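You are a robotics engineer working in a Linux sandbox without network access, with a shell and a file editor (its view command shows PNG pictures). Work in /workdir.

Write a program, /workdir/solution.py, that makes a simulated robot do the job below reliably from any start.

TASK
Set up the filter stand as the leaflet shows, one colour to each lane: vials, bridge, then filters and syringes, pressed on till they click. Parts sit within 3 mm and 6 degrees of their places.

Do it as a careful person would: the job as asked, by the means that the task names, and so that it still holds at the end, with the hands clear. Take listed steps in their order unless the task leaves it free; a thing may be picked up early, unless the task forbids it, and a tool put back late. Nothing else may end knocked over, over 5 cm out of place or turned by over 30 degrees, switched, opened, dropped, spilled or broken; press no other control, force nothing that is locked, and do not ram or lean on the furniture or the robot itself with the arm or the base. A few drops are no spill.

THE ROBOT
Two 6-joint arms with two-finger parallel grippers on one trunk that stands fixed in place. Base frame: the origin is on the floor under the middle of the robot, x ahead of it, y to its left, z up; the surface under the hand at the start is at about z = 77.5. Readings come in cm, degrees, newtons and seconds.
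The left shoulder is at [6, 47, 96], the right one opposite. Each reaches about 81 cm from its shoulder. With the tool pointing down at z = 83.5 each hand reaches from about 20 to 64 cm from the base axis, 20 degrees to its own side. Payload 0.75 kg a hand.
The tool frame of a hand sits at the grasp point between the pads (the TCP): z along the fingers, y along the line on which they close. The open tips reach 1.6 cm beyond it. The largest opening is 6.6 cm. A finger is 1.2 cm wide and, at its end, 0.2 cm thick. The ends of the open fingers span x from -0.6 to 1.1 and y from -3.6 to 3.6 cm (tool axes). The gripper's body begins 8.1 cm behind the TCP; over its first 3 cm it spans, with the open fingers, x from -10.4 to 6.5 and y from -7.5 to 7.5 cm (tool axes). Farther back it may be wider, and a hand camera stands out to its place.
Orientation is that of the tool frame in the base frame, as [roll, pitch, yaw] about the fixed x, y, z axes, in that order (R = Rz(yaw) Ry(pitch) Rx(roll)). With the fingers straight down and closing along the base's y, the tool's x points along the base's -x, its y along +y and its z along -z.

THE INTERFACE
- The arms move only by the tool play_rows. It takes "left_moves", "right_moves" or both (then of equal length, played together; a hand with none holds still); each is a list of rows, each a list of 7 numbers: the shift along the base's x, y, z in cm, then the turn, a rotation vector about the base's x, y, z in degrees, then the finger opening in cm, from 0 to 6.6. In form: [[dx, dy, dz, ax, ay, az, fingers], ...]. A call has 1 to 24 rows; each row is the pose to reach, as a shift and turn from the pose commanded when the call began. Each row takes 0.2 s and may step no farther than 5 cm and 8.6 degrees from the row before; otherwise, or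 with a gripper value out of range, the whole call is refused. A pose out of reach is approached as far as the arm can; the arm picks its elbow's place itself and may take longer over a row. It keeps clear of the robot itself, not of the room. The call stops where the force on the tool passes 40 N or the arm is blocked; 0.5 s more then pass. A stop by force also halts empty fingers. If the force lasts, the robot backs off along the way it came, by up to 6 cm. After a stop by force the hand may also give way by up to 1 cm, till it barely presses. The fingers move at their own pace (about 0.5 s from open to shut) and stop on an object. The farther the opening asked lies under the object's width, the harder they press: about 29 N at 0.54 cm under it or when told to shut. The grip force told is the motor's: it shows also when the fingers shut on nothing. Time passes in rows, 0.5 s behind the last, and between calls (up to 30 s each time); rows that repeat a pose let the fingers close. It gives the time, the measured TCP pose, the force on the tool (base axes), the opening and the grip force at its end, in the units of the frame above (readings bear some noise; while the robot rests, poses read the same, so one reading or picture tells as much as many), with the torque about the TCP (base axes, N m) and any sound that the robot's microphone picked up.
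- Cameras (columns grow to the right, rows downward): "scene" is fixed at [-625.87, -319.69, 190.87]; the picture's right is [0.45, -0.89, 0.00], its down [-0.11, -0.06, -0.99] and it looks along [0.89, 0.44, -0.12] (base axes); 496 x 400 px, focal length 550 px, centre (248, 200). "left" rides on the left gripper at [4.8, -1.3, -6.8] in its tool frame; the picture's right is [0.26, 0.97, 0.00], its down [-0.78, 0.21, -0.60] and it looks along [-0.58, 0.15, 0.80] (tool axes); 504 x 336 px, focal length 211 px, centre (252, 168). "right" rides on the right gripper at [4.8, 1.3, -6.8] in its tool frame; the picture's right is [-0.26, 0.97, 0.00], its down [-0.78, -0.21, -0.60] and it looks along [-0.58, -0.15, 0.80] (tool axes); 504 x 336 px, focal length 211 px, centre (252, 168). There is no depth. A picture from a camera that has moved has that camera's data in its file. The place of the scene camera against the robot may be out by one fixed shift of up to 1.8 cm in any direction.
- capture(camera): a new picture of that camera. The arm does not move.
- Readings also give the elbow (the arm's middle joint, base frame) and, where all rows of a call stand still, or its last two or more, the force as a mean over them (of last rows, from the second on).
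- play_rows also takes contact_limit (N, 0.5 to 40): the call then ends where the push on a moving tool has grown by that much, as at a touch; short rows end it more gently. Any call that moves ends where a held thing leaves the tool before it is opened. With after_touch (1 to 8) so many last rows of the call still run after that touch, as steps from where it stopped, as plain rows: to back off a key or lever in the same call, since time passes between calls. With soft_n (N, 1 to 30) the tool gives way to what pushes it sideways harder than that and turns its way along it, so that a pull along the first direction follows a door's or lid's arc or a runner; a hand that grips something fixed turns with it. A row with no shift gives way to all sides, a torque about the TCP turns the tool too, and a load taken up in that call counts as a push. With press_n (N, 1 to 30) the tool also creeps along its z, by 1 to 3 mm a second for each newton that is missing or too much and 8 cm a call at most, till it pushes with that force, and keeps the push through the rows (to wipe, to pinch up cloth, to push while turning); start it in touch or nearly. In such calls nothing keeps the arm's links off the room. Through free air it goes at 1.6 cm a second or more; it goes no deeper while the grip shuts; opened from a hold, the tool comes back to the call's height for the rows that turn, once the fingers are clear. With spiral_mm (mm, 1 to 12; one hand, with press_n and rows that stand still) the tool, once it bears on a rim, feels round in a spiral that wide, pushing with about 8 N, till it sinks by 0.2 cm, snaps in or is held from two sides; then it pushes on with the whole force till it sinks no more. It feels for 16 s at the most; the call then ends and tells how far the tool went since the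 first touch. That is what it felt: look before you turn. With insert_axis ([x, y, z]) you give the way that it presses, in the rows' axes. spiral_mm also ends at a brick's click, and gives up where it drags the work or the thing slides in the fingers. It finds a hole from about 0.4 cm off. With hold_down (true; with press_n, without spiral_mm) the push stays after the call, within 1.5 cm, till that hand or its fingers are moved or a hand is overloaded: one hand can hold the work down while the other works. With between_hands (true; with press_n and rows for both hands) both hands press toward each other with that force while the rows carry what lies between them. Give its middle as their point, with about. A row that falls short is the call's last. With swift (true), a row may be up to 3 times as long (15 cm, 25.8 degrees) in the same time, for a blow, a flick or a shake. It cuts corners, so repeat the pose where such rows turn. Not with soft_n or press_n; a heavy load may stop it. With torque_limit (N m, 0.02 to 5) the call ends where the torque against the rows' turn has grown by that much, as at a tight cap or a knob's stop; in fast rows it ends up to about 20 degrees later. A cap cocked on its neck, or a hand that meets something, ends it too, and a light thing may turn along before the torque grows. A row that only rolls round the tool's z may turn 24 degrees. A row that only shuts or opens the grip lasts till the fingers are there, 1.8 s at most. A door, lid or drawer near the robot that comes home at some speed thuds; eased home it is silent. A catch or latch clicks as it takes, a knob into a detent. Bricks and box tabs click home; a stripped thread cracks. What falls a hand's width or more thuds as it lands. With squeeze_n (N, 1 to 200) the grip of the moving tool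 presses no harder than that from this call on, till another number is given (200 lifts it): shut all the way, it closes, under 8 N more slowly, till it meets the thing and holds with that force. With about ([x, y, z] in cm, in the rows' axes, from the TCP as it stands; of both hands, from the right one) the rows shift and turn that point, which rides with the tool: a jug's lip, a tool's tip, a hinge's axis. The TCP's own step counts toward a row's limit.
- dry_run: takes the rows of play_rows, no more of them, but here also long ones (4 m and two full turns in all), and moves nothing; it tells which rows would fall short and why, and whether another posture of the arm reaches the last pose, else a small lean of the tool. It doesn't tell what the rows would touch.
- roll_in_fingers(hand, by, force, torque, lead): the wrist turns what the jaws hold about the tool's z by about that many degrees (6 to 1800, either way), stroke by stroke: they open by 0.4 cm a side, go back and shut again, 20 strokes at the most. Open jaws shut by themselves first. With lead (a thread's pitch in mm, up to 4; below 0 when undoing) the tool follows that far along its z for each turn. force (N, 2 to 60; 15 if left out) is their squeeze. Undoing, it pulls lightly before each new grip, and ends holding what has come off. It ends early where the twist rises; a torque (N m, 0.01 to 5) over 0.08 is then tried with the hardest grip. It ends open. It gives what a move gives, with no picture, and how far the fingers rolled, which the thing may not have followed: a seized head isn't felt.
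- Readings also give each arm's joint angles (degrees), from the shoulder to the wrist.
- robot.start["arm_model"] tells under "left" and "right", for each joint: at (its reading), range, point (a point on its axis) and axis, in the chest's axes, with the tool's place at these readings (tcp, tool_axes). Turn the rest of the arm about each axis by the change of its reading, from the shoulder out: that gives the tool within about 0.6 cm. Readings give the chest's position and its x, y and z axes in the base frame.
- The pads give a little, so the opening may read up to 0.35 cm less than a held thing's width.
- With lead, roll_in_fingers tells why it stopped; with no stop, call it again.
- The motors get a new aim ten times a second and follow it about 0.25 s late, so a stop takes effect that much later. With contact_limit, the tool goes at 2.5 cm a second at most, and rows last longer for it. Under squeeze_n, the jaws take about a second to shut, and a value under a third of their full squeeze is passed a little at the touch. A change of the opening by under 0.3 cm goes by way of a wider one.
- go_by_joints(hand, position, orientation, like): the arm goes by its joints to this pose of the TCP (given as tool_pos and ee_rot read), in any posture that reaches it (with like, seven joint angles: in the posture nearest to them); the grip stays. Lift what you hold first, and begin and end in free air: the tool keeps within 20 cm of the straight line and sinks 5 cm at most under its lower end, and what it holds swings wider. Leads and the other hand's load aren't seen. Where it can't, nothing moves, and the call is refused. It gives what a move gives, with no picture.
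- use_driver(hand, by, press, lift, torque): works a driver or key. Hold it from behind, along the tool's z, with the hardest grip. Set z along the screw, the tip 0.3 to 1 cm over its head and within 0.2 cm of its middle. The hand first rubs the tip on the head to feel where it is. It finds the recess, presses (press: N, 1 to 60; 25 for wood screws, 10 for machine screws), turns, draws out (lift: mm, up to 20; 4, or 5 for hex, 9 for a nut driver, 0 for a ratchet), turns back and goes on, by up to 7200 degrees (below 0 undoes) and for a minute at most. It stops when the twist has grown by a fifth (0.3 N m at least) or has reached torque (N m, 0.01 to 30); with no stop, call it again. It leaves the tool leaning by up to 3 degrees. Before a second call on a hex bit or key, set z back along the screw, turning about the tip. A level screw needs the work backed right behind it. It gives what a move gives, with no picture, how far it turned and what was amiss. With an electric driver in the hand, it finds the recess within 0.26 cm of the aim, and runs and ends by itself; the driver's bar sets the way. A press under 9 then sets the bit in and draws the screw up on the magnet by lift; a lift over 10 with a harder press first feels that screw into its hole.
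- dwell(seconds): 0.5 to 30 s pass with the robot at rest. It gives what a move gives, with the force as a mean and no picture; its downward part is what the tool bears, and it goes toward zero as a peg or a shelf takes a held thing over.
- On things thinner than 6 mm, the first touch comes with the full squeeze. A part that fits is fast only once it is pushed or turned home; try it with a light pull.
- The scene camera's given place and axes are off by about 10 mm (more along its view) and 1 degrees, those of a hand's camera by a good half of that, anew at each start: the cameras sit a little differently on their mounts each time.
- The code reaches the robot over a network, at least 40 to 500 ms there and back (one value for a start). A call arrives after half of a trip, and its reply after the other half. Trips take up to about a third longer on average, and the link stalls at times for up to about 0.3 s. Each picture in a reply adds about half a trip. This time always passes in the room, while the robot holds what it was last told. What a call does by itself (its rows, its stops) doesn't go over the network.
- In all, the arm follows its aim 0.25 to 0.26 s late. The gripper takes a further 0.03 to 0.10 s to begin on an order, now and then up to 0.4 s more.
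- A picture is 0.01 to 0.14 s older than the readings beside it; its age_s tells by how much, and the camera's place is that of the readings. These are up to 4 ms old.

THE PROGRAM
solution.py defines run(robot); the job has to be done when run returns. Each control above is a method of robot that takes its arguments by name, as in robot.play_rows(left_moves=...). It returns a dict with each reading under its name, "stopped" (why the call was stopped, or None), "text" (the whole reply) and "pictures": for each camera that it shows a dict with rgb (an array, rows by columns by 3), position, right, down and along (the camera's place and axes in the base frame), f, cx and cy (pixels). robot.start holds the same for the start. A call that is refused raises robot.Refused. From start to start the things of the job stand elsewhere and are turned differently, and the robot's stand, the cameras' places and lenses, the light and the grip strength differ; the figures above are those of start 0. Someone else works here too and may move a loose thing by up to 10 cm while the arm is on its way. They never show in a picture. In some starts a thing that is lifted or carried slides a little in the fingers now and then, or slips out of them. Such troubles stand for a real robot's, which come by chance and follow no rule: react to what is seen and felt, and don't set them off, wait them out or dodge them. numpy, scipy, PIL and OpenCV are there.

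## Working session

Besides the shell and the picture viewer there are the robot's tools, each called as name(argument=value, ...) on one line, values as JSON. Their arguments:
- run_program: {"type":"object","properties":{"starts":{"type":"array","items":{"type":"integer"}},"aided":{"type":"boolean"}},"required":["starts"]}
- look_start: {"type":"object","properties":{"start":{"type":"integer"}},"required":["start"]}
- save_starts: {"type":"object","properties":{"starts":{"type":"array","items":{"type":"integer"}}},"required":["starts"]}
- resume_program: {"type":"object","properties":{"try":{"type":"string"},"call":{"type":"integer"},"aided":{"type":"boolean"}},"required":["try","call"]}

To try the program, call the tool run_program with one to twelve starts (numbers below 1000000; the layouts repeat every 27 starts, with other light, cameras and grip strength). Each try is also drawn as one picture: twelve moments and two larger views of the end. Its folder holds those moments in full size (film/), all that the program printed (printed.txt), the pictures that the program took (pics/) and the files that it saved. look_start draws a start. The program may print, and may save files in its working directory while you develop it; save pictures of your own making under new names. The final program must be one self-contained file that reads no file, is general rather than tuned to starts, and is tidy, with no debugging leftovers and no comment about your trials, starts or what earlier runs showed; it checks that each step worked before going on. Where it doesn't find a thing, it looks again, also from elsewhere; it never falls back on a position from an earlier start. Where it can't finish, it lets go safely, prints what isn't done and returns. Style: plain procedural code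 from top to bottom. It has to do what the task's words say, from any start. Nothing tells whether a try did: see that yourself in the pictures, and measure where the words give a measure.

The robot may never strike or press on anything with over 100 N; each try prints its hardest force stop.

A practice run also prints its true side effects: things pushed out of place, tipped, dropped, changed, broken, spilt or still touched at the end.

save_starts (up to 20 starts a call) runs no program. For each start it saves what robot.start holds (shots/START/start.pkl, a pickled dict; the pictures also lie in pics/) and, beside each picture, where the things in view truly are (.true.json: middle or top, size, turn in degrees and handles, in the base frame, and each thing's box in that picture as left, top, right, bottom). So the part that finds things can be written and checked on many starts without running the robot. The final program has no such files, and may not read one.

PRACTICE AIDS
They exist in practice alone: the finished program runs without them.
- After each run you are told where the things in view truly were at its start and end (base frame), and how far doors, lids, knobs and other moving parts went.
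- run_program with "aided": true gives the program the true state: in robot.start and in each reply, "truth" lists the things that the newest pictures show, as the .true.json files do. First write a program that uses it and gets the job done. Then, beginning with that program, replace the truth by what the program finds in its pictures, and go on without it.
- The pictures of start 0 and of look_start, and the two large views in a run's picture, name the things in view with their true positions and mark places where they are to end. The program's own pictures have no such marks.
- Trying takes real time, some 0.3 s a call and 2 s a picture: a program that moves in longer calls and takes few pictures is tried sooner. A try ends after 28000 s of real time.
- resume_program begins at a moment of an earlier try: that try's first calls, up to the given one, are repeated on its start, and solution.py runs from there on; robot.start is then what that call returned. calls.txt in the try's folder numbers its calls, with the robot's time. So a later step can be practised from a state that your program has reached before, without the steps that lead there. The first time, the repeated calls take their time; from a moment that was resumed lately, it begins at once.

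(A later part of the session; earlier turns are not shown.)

```bash
cd /workdir && awk '/^def main|^def run|^def job/{f=1} f' runs/020_start5/solution.py | tail -60 | cut -c1-200; cat runs/020_start5/printed.txt | cut -c1-200 | head -30; echo; cat runs/021_start5/printed.txt | cut -c1-200 | head -40
```

```text
def run(robot):
    begin(robot,resume=('019_start5',146))
    try:
        h='right'; B=G['B']; F=G['F']; p,R=now(h)
        def tell(t,r): print(G['n'],t,(part(h)[0]-F[0])@rz(25),*[truth(r,k,p)[1:] for k in('sample','disc','bridge','stand')],r.get('heard'),r[h+'_wrist_force']); return r.get('heard')
        for d in (.15,.3,.45,.6,.8,1.1,1.5):
            if tell('side %.2f'%d,line(h,p+B[1]@[d,0,0],R,.15,quiet=True)): break
        tell('back',line(h,p+[0,0,.2],R,.3,quiet=True))
        tell('lift',line(h,p+[0,0,9],R,1,quiet=True))
        line(h,p+[0,0,2],R,1,quiet=True); line(h,p+[0,0,1.1],R,.4,quiet=True); settle(h,p+[0,0,1.1],R)
        for k in range(8):
            if tell('press',press(h,.3 if k<5 else .3*(k-3),1)): return
        tell('open',grip(h,4.3)); p,R=now(h); line(h,p-rz(25)@[4,0,0],R)
        R=tool_rot(15,62); c=F[0]+[0,0,1.7]-R@[.25,0,.5]
        line(h,c-rz(15)@[4,0,-.5],R); line(h,c,R,.7); settle(h,c,R); tell('grip',grip(h,0)); c=now(h)[0]
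        if tell('press',press(h,.8,3)): return
        if tell('up',line(h,c+[0,0,1.2],R,.4)): return
        for k in range(6):
            if tell('press',press(h,.3 if k<4 else .3*(k-2),1)): return
    finally:
        save()
147 side 0.15 [-0.2  -0.2   2.17] ([45.1, -4.6, 95.7], -73.0, 0) ([45.1, -4.6, 88.9], -55.0, 0) ([45.4, -2.1, 86.4], -97.0, 0) ([45.5, -2.0, 82.5], -97.0, 0) pop [6.5, 12.8, -2.5]
148 back [-0.15 -0.13  2.27] ([45.2, -4.5, 95.8], -73.0, 0) ([45.2, -4.5, 89.0], -55.0, 0) ([45.4, -2.1, 86.4], -97.0, 0) ([45.5, -2.0, 82.5], -97.0, 0) None [-5.4, -10.8, 0.6]
149 lift [-0.27  0.09 11.27] ([45.0, -4.5, 104.8], -73.0, 0) ([45.0, -4.5, 98.1], -55.0, 0) ([45.4, -2.1, 86.4], -97.0, 0) ([45.5, -2.0, 82.5], -97.0, 0) None [0.9, 0.7, -6.4]
153  settled 2 [-0.03 -0.02 -0.2 ] [-0.06  0.16  0.11]
154 press [-0.23 -0.16  2.64] ([45.1, -4.6, 96.2], -73.0, 1) ([45.1, -4.6, 89.4], -55.0, 0) ([45.4, -2.1, 86.4], -97.0, 0) ([45.5, -2.0, 82.5], -97.0, 0) None [-4.2, -7.5, -0.3]
155 press [-0.19 -0.21  2.26] ([45.2, -4.6, 95.8], -73.0, 1) ([45.2, -4.6, 89.0], -56.0, 1) ([45.4, -2.1, 86.4], -97.0, 0) ([45.5, -2.0, 82.5], -97.0, 0) None [-2.1, -2.4, 4.2]
156 press [-0.2  -0.19  2.16] ([45.2, -4.5, 95.7], -73.0, 0) ([45.2, -4.6, 88.9], -56.0, 0) ([45.4, -2.1, 86.4], -97.0, 0) ([45.5, -2.0, 82.5], -97.0, 0) snap [-4.3, -5.7, 4.0]

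1  travel 11 t 3.0 real 1.9 q-qc [-0.97 -0.29 -1.28  1.    1.55 -1.  ] q [ 21.69 -35.32 120.88  -0.8   87.43  24.65] []
2  byjoints t 5.1 real 1.7 None dq [-0.2   0.27 -0.17  0.65  0.45 -0.29] moved [ 21.36  22.99   8.62 -52.01 -68.94  26.13]
3  t 6.7 err [-0.05 -0.04 -0.22] [-0.27  0.28 -0.32] q-qc [-0.11  0.41 -0.2   0.42  0.68 -0.18] F [0.4, 1.4, 4.0] []
4 same 7.5 q-q0 [-0.14  0.4  -0.19  0.65  0.62 -0.45] dp [-0.01  0.01 -0.03] dR [0.04 0.08 0.11]
5 same 8.3 q-q0 [-0.14  0.39 -0.14  0.61  0.6  -0.4 ] dp [-0.02  0.01 -0.04] dR [0.04 0.08 0.11]
6 same 9.1 q-q0 [-0.09  0.43 -0.15  0.46  0.71 -0.23] dp [-0.03  0.02 -0.07] dR [-0.03  0.11  0.02]
7 same 9.8 q-q0 [-0.13  0.48 -0.11  0.43  0.56 -0.26] dp [-0.01  0.   -0.12] dR [-0.03  0.1   0.12]
8 dwell 11.4 q-q0 [-0.12  0.51  0.03 -0.09  0.3   0.28] dp [ 0.03  0.01 -0.15] dR [-0.05 -0.12  0.15]
9 dwell 13.0 q-q0 [-0.11  0.51  0.14 -0.24  0.2   0.29] dp [ 0.01  0.02 -0.2 ] dR [-0.17 -0.1   0.29]
10 same8 15.2 q-q0 [-0.09  0.51  0.26 -0.45  0.16  0.47] dp [-0.02  0.02 -0.26] dR [-0.23 -0.08  0.29]
11 same8 17.4 q-q0 [-0.06  0.57  0.23 -0.33  0.21  0.39] dp [-0.02  0.06 -0.32] dR [-0.2   0.02  0.3 ]
12 sh 0.1 18.2 q-q0 [-0.04  0.57  0.29 -0.59  0.16  0.66] dp [-0.01  0.06 -0.32] dR [-0.24 -0.08  0.28]
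13 sh 0.2 19.0 q-q0 [-0.06  0.56  0.34 -0.74 -0.01  0.8 ] dp [ 0.01  0.06 -0.31] dR [-0.22 -0.2   0.35]
14 sh 0.3 19.8 q-q0 [-0.06  0.65  0.47  0.03 -0.02 -0.12] dp [-0.1   0.14 -0.59] dR [-0.19  0.4   0.65]
15 sh 0.4 20.6 q-q0 [-0.06  0.69  0.42  0.26  0.01 -0.28] dp [-0.1   0.16 -0.62] dR [-0.1   0.48  0.64]
16 sh 0.5 21.4 q-q0 [-0.09  0.73  0.46  0.11 -0.03 -0.25] dp [-0.09  0.12 -0.67] dR [-0.22  0.51  0.68]
17 sh 0.6 22.1 q-q0 [-0.1   0.76  0.44 -0.27 -0.05  0.22] dp [-0.05  0.08 -0.63] dR [-0.23  0.31  0.53]
18 j4 0.1 22.9 q-q0 [-0.08  0.75  0.49 -0.37 -0.05  0.27] dp [-0.07  0.08 -0.65] dR [-0.29  0.33  0.55]
19 j4 0.2 23.7 q-q0 [-0.1   0.78  0.43 -0.15 -0.01  0.05] dp [-0.07  0.08 -0.67] dR [-0.25  0.43  0.57]
20 j4 0.3 24.5 q-q0 [-0.1   0.8   0.45 -0.19 -0.03  0.1 ] dp [-0.07  0.08 -0.69] dR [-0.26  0.42  0.56]
21 j4 0.4 25.3 q-q0 [-0.1   0.8   0.49 -0.24 -0.05  0.16] dp [-0.08  0.07 -0.71] dR [-0.26  0.42  0.56]
22 j4 0.5 26.1 q-q0 [-0.04  0.99  0.45 -0.4   0.45  0.67] dp [-0.15 -0.01 -0.9 ] dR [-0.27  0.69 -0.01]
23 j4 0.6 26.9 q-q0 [-0.03  0.99  0.48 -0.45  0.44  0.74] dp [-0.16 -0.01 -0.92] dR [-0.27  0.69 -0.02]
24 j0 0.1 27.6 q-q0 [-0.04  0.99  0.49 -0.25  0.45  0.62] dp [-0.18  0.01 -0.95] dR [-0.18  0.77 -0.03]
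25 j0 0.2 28.4 q-q0 [-0.02  1.01  0.47 -0.23  0.39  0.55] dp [-0.16  0.05 -0.95] dR [-0.18  0.76  0.07]
26 j0 0.3 29.2 q-q0 [0.05 1.07 0.45 0.21 0.49 0.02] dp [-0.2   0.14 -1.06] dR [-0.19  1.08  0.24]
27 j0 0.4 30.0 q-q0 [0.14 1.   0.51 0.25 0.46 0.04] dp [-0.23  0.23 -1.04] dR [-0.13  1.06  0.32]
28 j0 0.5 30.8 q-q0 [0.4  1.09 0.39 0.31 0.75 0.  ] dp [-0.25  0.44 -1.08] dR [-0.22  1.22  0.38]
29 j0 0.6 31.6 q-q0 [0.43 1.07 0.44 0.09 0.67 0.11] dp [-0.24  0.47 -1.06] dR [-0.31  1.13  0.49]
30 gbj 0.6 real 0.5 32.4 q-q0 [0.45 1.08 0.44 0.07 0.67 0.15] dp [-0.24  0.48 -1.07] dR [-0.31  1.13  0.49]
31 gbj 0.7 real 0.5 33.1 q-q0 [0.47 1.07 0.38 0.13 0.74 0.01] dp [-0.23  0.49 -1.03] dR [-0.37  1.16  0.52]
32 gbj 0.8 real 0.5 33.9 q-q0 [ 0.44  1.06  0.43 -0.02  0.57  0.15] dp [-0.21  0.49 -1.02] dR [-0.34  1.03  0.58]
33 gbj 0.9 real 1.1 34.7 q-q0 [ 0.46  1.07  0.46 -0.43  0.49  0.55] dp [-0.17  0.48 -0.99] dR [-0.41  0.84  0.56]
34 gbj 1.0 real 0.5 35.5 q-q0 [ 0.47  1.33  0.41  0.54  0.86 -0.26] dp [-0.3   0.51 -1.37] dR [-0.27  1.66  0.47]
35 gbj 1.1 real 0.6 36.3 q-q0 [ 0.48  1.4   0.37  0.14  0.74 -0.07] dp [-0.22  0.51 -1.34] dR [-0.46  1.49  0.59]
 STOPPED stopped in row 1 (right hand): the force on the tool changed by as much as was asked; the commanded pose now lies on the row's line, as far along as the tool got
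stopped in row 1 (right hand): the force on the tool changed by as much as was asked; the commanded pose now lies on the row's line, as far along as the tool got
36 stop 37.1 q-q0 [ 0.52  1.45  0.31  1.21  0.83 -1.4 ] dp [-0.3   0.65 -1.5 ] dR [-0.44  2.1   1.03]
37 after stop 38.1 q-q0 [ 0.54  1.45  0.28  1.15  0.94 -1.35] dp [-0.31  0.63 -1.49] dR [-0.5   2.13  0.96]
```

```bash
cd /workdir && wc -l src/*.py && cat src/a_kin.py src/b_shape.py src/c_fit.py
```

```text
  115 src/a_kin.py
  184 src/b_shape.py
  108 src/c_fit.py
  148 src/d_move.py
  378 src/e_world.py
  287 src/f_plan.py
  316 src/g_job.py
 1536 total
import heapq
import itertools
import re

import numpy as np
import cv2
from scipy.spatial import ConvexHull, cKDTree
from scipy.spatial.transform import Rotation as Rot

SIDE = {'left': 1.0, 'right': -1.0}
UPPER, CRANK, FORE, HAND = 30.0, 5.955, 30.0, 19.975
LONG = float(np.hypot(UPPER, CRANK))
LIMITS = np.array([[-170, 170], [-100, 68], [8, 172], [-168, 168], [-100, 121], [-168, 168]])
TABLE = 77.5
UP = np.array([0.0, 0.0, 1.0])
EYE = np.eye(3)


def rz(a):
    c, s = np.cos(np.radians(a)), np.sin(np.radians(a))
    return np.array([[c, -s, 0], [s, c, 0], [0, 0, 1.0]])


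def ry(a):
    c, s = np.cos(np.radians(a)), np.sin(np.radians(a))
    return np.array([[c, 0, s], [0, 1.0, 0], [-s, 0, c]])


def turn(v):
    return cv2.Rodrigues(np.radians(np.asarray(v, float)))[0]


def unturn(R):
    return Rot.from_matrix(R).as_rotvec(degrees=True)


def wrap(a):
    return (a + 180) % 360 - 180


def norm(v):
    return float(np.linalg.norm(v))


def bearing(v):
    return float(np.degrees(np.arctan2(v[1], v[0])))


def shoulder(h):
    return np.array([6.0, 47 * SIDE[h], 96.0])


def tool_rot(az, tilt):
    """Fingers leaning by tilt from straight down toward the bearing az, closing level."""
    return rz(az) @ ry(-tilt) @ np.diag([-1.0, 1.0, -1.0])


def chain(h, q):
    """TCP, tool axes, and the points and axes of the six joints."""
    s = -SIDE[h]
    R0 = rz(s * q[0])
    R1 = R0 @ ry(q[1])
    R2 = R1 @ ry(q[2])
    R3 = R2 @ rz(s * q[3])
    R = R3 @ ry(q[4]) @ rz(s * q[5])
    base = shoulder(h)
    elbow = base + R1 @ [CRANK, 0, UPPER]
    wrist = elbow + FORE * R2[:, 2]
    points = np.array([base, base, elbow, wrist, wrist, wrist])
    axes = np.array([s * UP, R0[:, 1], R0[:, 1], s * R2[:, 2], R3[:, 1], s * R[:, 2]])
    return wrist + HAND * R[:, 2], R, points, axes


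def jacobian(h, q):
    """Shift (cm) and turn (degrees) of the tool for a degree of each joint."""
    p, R, points, axes = chain(h, q)
    return np.vstack([np.radians(np.cross(axes, p - points)).T, axes.T])


def joints(h, p, R):
    s = -SIDE[h]
    w = p - R[:, 2] * HAND - shoulder(h)
    az = bearing(w)
    bend = np.arccos(np.clip((w @ w - LONG ** 2 - FORE ** 2) / (2 * LONG * FORE), -1, 1))
    crank = np.degrees(np.arctan2(CRANK, UPPER))
    q1 = np.degrees(np.arctan2(np.hypot(w[0], w[1]), w[2])
                    - np.arctan2(FORE * np.sin(bend), LONG + FORE * np.cos(bend))) - crank
    q2 = np.degrees(bend) + crank
    M = (rz(az) @ ry(q1 + q2)).T @ R
    a, c = bearing(M[:, 2]), bearing([-M[2, 0], M[2, 1]])
    b = np.degrees(np.arccos(np.clip(M[2, 2], -1, 1)))
    return np.array([s * az, q1, q2, s * a, b, s * c])


def loads(h, q):
    """How much of the arm's weight bears on each joint."""
    p, R, points, axes = chain(h, q)
    arm = p - 12 * R[:, 2] - points
    return (axes[:, 1] * arm[:, 0] - axes[:, 0] * arm[:, 1]) / [1, 50, 30, 8, 8, 8]


def true_pose(h, q, cal):
    """Where the jaws really are at the joint readings q: offsets, sag, base shift, jaw offset."""
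    p, R = chain(h, q + cal[:6] + cal[6:12] * loads(h, q))[:2]
    return p + cal[12:15] + R @ cal[15:18], R @ turn(cal[18:21])


def aim(h, p, R, cal):
    """The joint readings at which the jaws really are at p, R."""
    a, A = p, R
    for _ in range(4):
        q = joints(h, a, A)
        b, B = true_pose(h, q, cal)
        a, A = a + p - b, R @ B.T @ A
    return joints(h, a, A)


# ---------------------------------------------------------------- shapes of the things

COLOURS = ['red', 'yellow', 'green', 'blue']
BRIGHT, DARK = 4, 5
CHANNELS = np.array([[.92, -.58, -.58], [.42, .42, -1.08], [-.58, .92, -.58], [-.68, -.48, .92],
                     [1 / 3, 1 / 3, 1 / 3], [-1 / 3, -1 / 3, -1 / 3]], np.float32)
D = dict(pitch=5.0, slot=5.2, pin=11.3, plate=1.9, sa=12.83, sb=4.82, well=1.49, pw=1.6, py0=-4.3, py1=-2.1,
         deck=2.82, ba=12.61, bb=1.61, bw=1.6, bh=1.4, eye=.43, port=3.6,
         vr=1.42, v0=1.33, v1=4.52, fr=1.645, f0=1.0, f1=1.9, ff=.09, fz=1.9, fw=1.05, f2=2.8,
         sr=.875, s0=4.874, s1=8.455, rod=.54, s2=9.3, s3=11.877, thumb=.928, s4=12.11,
         pr=.764, p0=3.694, br=.852, b0=.986, tr=.213, t0=.07, ka=10.62, kb=3.22, fb=2.0, yb=4.8)
LANES = (np.arange(4) - 1.5) * D['pitch']
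SLOTS = (np.arange(4) - 1.5) * D['slot']


def hull(points):
    """A convex solid: its planes, middle, radius and points."""
    points = np.array(points, float)
    middle = (points.min(0) + points.max(0)) / 2
    planes = np.unique(ConvexHull(points).equations.round(6), axis=0)
    return planes, middle, np.linalg.norm(points - middle, axis=1).max(), points


def span(a, b):
    return np.linspace(a, b, 2 + int(norm(np.subtract(b, a))))


def hexahedron(corners):
    corners = np.array(corners, float)
    wires = [span(corners[i], corners[i + k]) for k in (1, 2, 4) for i in range(8) if not i & k]
    return (*hull(corners)[:3], np.concatenate(wires))


def box(a, b, z0, z1, x=0.0, y=0.0):
    return hexahedron([[x + i * a, y + j * b, z] for i in (-1, 1) for j in (-1, 1) for z in (z0, z1)])


def rod(r, z0, z1, x=0.0):
    return hull([[x + r * np.cos(a), r * np.sin(a), z] for a in np.arange(16) * np.pi / 8 for z in span(z0, z1)])


def cloud(solids):
    points = np.concatenate([solid[3] for solid in solids])
    return points[np.unique(np.round(points / .7), axis=0, return_index=True)[1]]


SOLIDS = {
    'stand': [box(12.85, 4.85, 0, 1.88)] + [rod(r, 1.9, z, x) for x in (-11.3, 11.3) for r, z in ((.75, 7.2), (.4, 10.1))],
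    'bridge': [box(12.6, 1.6, 2.0, 2.82)] + [box(1.3, 1.6, 0, 2.0, x) for x in (-11.3, 11.3)] + [rod(.5, 2.8, 3.6, x) for x in LANES],
    'vial': [rod(1.4, 1.4, 4.5), rod(1.4, 0, 5.7)],
    'filter': [rod(1.57, 1.15, 1.9), rod(.5, 1.8, 2.8), rod(.2, 0, 1.0)],
    'syringe': [rod(.84, 4.9, 8.4), rod(.44, 8.2, 12.0), rod(.8, 12.0, 12.1), rod(.7, 1.2, 3.7), rod(1.3, 8.8, 9.05),
                rod(.84, 1.1, 4.9), rod(.2, 0, 1.0)],
    'filter block': [box(10.6, 3.2, 0, 2.0)],
    'syringe block': [box(10.6, 3.2, 0, 4.8)],
    'monitor': [box(18.3, 2.8, 4.5, 36.3, 0, 2.3), box(10, 9.5, 0, 2.5, 0, 4.5)],
}
CLOUDS = {kind: cloud(solids) for kind, solids in SOLIDS.items()}


def side(a, b, n, inward, channel):
    """Edge samples: points, tangents, the way into the feature, and the colour channel it shows in."""
    a, b = np.array(a, float), np.array(b, float)
    t = .12 + .76 * (np.arange(n) + .5) / n
    return a + t[:, None] * (b - a), np.tile((b - a) / norm(b - a), (n, 1)), np.tile(np.array(inward, float), (n, 1)), np.full(n, channel)


def frame(x0, x1, y0, y1, z, channel, n=6, m=6):
    return [side([x0, y0, z], [x1, y0, z], n, [0, 1, 0], channel), side([x0, y1, z], [x1, y1, z], n, [0, -1, 0], channel),
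            side([x0, y0, z], [x0, y1, z], m, [1, 0, 0], channel), side([x1, y0, z], [x1, y1, z], m, [-1, 0, 0], channel)]


def ring(x, z, r, n, channel, way=1):
    a = np.arange(n) * 2 * np.pi / n
    u = np.c_[np.cos(a), np.sin(a), 0 * a]
    return [x, 0, z] + r * u, np.cross(UP, u), -way * u, np.full(n, channel)


def drum(r, z0, z1, channel, eye, n=40, m=8, ends=(0, 1), capped=True):
    """The outline of an upright cylinder, or of a mere sleeve, as seen from eye."""
    out = []
    for end in ends:
        z = (z0, z1)[end]
        P, T, I, K = ring(0, z, r, n, channel)
        wall = ((P - eye) * I).sum(1) > 0
        cap = capped and (eye[2] > z if end else eye[2] < z)
        I = I if cap else np.tile(UP * (-1 if end else 1), (n, 1))
        out.append([v[wall != cap] for v in (P, T, I, K)])
    d = np.hypot(eye[0], eye[1])
    for s in (-1, 1) if d > 1.05 * r else ():
        a = np.arctan2(eye[1], eye[0]) + s * np.arccos(r / d)
        u = np.array([np.cos(a), np.sin(a), 0])
        out.append(side(r * u + z0 * UP, r * u + z1 * UP, m, -u, channel))
    return out


def rounded(parts, fillet, eye):
    """An outline grown by the radius of its rounded edges."""
    P, T, I, K = (np.concatenate(v) for v in zip(*parts))
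    n = np.cross(T, P - eye)
    n *= -np.sign((n * I).sum(1))[:, None] / np.linalg.norm(n, axis=1, keepdims=True)
    return [(P + fillet * n, T, -n, K)]


def slab(a, b, z, eye):
    """The outline of a white block on the dark table."""
    out = []
    for u, v in (([a, 0, 0], [0, b, 0]), ([-a, 0, 0], [0, b, 0]), ([0, b, 0], [a, 0, 0]), ([0, -b, 0], [a, 0, 0])):
        u, v = np.array(u), np.array(v)
        near = (eye - u) @ u > 0
        lift = 0 if near else z
        out.append(side(u - v + lift * UP, u + v + lift * UP, int(2.5 * norm(v)), UP if near else -u / norm(u), BRIGHT))
    return out


def outline(kind, colour, eye):
    if kind == 'stand':
        parts = frame(-D['sa'], D['sa'], -D['sb'], D['sb'], D['plate'], BRIGHT, 24, 10)
        for k, x in enumerate(LANES):
            parts += frame(x - D['pw'], x + D['pw'], D['py0'], D['py1'], D['plate'] + .04, k)
            parts.append(ring(x, D['plate'], D['well'], 20, DARK))
    elif kind == 'bridge':
        parts = frame(-D['ba'], D['ba'], -D['bb'], D['bb'], D['deck'], BRIGHT, 24, 4)
        parts += [ring(x, D['deck'], D['eye'], 12, DARK) for x in (-D['pin'], D['pin'])]
        for k, x in enumerate(LANES):
            parts += frame(x - D['bw'], x + D['bw'], -D['bh'], D['bh'], D['deck'] + .02, k)
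    elif kind == 'vial':
        parts = drum(D['vr'], D['v0'], D['v1'], colour, eye, 48, 12, capped=False)
    elif kind == 'filter':
        parts = rounded(drum(D['fr'] - D['ff'], D['f0'] + D['ff'], D['f1'] - D['ff'], colour, eye, 56, 3), D['ff'], eye)
        if eye[2] > D['f1'] + .15 * np.hypot(eye[0], eye[1]):
            parts.append(ring(0, D['fz'], D['fw'], 24, colour, -1))
    elif kind == 'syringe':
        parts = drum(D['sr'], D['s0'], D['s1'], colour, eye, 24, 14, (0, 1) if eye[2] < D['s1'] else (0,), False)
        parts += drum(D['rod'], D['s2'], D['s3'], colour, eye, 0, 10, ())
        parts += drum(D['thumb'], D['s3'], D['s4'], colour, eye, 28, 1)
        parts += drum(D['pr'], D['p0'], 4.5, DARK, eye, 20, 0, (0,), False)
        parts += drum(D['br'], D['b0'], 4.5, BRIGHT, eye, 24, 12, (0,), False)
        parts += drum(D['tr'], D['t0'], .7, BRIGHT, eye, 10, 3, (0,), False)
    else:
        z, r = (D['fb'], .6) if kind == 'filter block' else (D['yb'], .98)
        parts = slab(D['ka'], D['kb'], z, eye) + [ring(x, z, r, 16, DARK) for x in SLOTS]
    return [np.concatenate(v) for v in zip(*parts)]


def finger_corners(opening, s, back):
    """Inner and outer corners of one finger, so far behind its end, in the jaw frame."""
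    y = opening / 2
    return np.array([[x, s * (y + w), 1.51 - back] for x in (-.249 - .357 * back, .74 + .202 * back)
                     for w in (.007 + .099 * back, .192 + .436 * back)])


def fingers(opening, length):
    return [hexahedron(np.r_[finger_corners(opening, s, 0), finger_corners(opening, s, length)]) for s in (-1, 1)]


def finger_outline(opening):
    parts = []
    for s in (-1, 1):
        tip, mid, far = (finger_corners(opening, s, back) for back in (0, 4.2, 5.5))
        if opening > 2.5:
            parts += [side(tip[0], far[0], 24, [.3, s, 0], DARK), side(tip[0], tip[2], 8, [0, s, -1], DARK)]
        parts.append(side(tip[3], mid[3], 24, [-1, 0, -.2], DARK))
    return [np.concatenate(v) for v in zip(*parts)]


def hidden(eye, points, solids, slack):
    """Which points lie behind one of the solids, these grown by slack."""
    out = np.zeros(len(points), bool)
    rays = points - eye
    length = (rays ** 2).sum(1)
    for planes, middle, radius, _ in solids:
        t = np.clip(rays @ (middle - eye) / length, 0, 1)
        near = np.flatnonzero(((eye + t[:, None] * rays - middle) ** 2).sum(1) < (radius + max(slack, 0)) ** 2)
        if len(near):
            gap = planes[:, :3] @ eye + planes[:, 3] - slack
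            rate = rays[near] @ planes[:, :3].T
            t = -gap / np.where(abs(rate) < 1e-9, 1e-9, rate)
            enter = np.where(rate <= -1e-9, t, 0).max(1)
            leave = np.where(rate > -1e-9, t, 1).min(1)
            out[near] |= np.maximum(enter, 0) < np.minimum(leave, 1 - .25 / np.sqrt(length[near]))
    return out


# ---------------------------------------------------------------- fitting shapes to pictures

EDGE_BIAS = .15


def project(Y, lens):
    return Y[:, :2] / np.maximum(Y[:, 2:], .3) * lens[0] + lens[1:]


def in_picture(u, depth, margin=4):
    return (depth > 1) & (u[:, 0] > margin) & (u[:, 0] < 503 - margin) & (u[:, 1] > margin) & (u[:, 1] < 335 - margin)


def edge_normals(edges, t, R, lens):
    P, T, I = (v @ R.T for v in edges[:3])
    P = P + t
    u = project(P, lens)
    along, inward = project(P + .01 * T, lens) - u, project(P + .01 * I, lens) - u
    n = np.c_[along[:, 1], -along[:, 0]]
    n /= np.linalg.norm(n, axis=1, keepdims=True) + 1e-12
    return P, u, n * -np.sign((n * inward).sum(1))[:, None]


def peak(values, weights):
    """Where each row has its weighted maximum, between the samples, and how high that is."""
    j = np.argmax((values * weights)[:, 1:-1], 1) + 1
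    k = np.arange(len(j))
    a, b, c = values[k, j - 1], values[k, j], values[k, j + 1]
    return j + np.clip(.5 * (a - c) / np.minimum(a - 2 * b + c, -1e-6), -1, 1), np.where((b >= a) & (b >= c), b, 0)


def edge_offsets(img, u, n, channel, width):
    """How far out along each normal the feature's edge lies (px), by its colour and by its light, and its strength."""
    s = np.arange(-width - 3, width + 3.01, .5)
    at = (u[:, None] + n[:, None] * s[None, :, None]).astype(np.float32)
    across = np.c_[-n[:, 1], n[:, 0]].astype(np.float32)
    profile = sum(cv2.remap(img, at[..., 0] + k * across[:, :1], at[..., 1] + k * across[:, 1:], cv2.INTER_CUBIC,
                            borderMode=cv2.BORDER_REPLICATE) for k in (-.7, 0, .7)) / 3
    coded, linear = (v[:, :-4] + 2 * v[:, 1:-3] - 2 * v[:, 3:-1] - v[:, 4:] for v in (profile / 4, profile ** 2))
    s = s[2:-2]
    drop = np.einsum('nsk,nk->ns', coded, CHANNELS[channel])
    j, strength = peak(drop, np.exp(-.5 * (s / (width + .5)) ** 2) * (abs(s) <= width + .01))
    near = abs(np.arange(len(s)) - j[:, None]) <= 2.5
    step = (linear * near[..., None]).sum(1)
    exact, height = peak(np.einsum('nsk,nk->ns', linear, step), near)
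    return s[0] + .5 * j, s[0] + .5 * np.where(height > 0, exact, j), strength


def pose_gap(a, b):
    """The shift (cm) and turn (degrees) from pose a to pose b, in a's axes."""
    return np.r_[(b[0] - a[0]) @ a[1], np.degrees(cv2.Rodrigues(a[1].T @ b[1])[0].ravel())]


def nudge(a, d):
    return a[0] + a[1] @ d[:3], a[1] @ turn(d[3:])


def compose(a, b):
    return a[0] + a[1] @ b[0], a[1] @ b[1]


def invert(a):
    return -a[0] @ a[1], a[1].T


def carry(b):
    """How a nudge of a pose shows in the pose b that rides on it."""
    A = np.zeros((6, 6))
    A[:3, :3] = A[3:, 3:] = b[1].T
    A[:3, 3:] = b[1].T @ np.radians(np.cross(EYE, b[0]).T)
    return A


def edge_slopes(edges, rel, lens):
    """Where edge samples show, their outward normals, and how far a nudge of the pose moves them out (px)."""
    P, u, n = edge_normals(edges, *rel, lens)
    z = np.maximum(P[:, 2:], .3)
    g = (np.c_[n, -(n * P[:, :2]).sum(1, keepdims=True) / z] * lens[0] / z) @ rel[1]
    return u, n, np.c_[g, np.radians(np.cross(edges[0], g))], in_picture(u, P[:, 2])


def fit(pic, edges_at, rel, cov, width, prior=None):
    """Moves the pose rel (thing in camera) till the edges lie on the picture's. Gives None if too little shows."""
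    prior = rel if prior is None else prior
    firm = np.linalg.inv(cov)
    widths = np.r_[np.geomspace(width, 1.5, int(2.5 + 2.5 * np.log(width))), 1.5]
    for step, width in enumerate(widths):
        if step in (0, len(widths) // 2):
            edges = edges_at(rel)
            if len(edges[0]) < 12:
                return None
        u, n, J, seen = edge_slopes(edges, rel, pic['lens'])
        rough, off, strength = edge_offsets(pic['img'], u, n, edges[3], width)
        w = (seen & (strength > 4)) / (1 + (off / (.3 * width)) ** 2) ** 2 / max(.45, .3 * width) ** 2
        J = np.c_[J, edges[3][:, None] == np.arange(6)]
        A, b = J.T @ (J * w[:, None]), J.T @ (w * off)
        bias = A[:6, 6:] / (np.diag(A)[6:] + EDGE_BIAS ** -2)
        info, pull = A[:6, :6] - bias @ A[6:, :6], b[:6] - bias @ b[6:]
        last = rel
        rel = nudge(rel, np.linalg.solve(info + firm, pull - firm @ pose_gap(prior, rel)))
    if seen.sum() < 12:
        return None
    good = seen & (strength > 4) & (abs(rough) < max(1, .05 * pic['lens'][0] / norm(rel[0])))
    tinted = seen & (edges[3] < BRIGHT)
    return dict(rel=rel, at=last, info=info, pull=pull, count=int(good.sum()), share=good.sum() / seen.sum(),
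                tinted=int(tinted.sum()), match=good[tinted if tinted.sum() > 8 else seen].mean())
```

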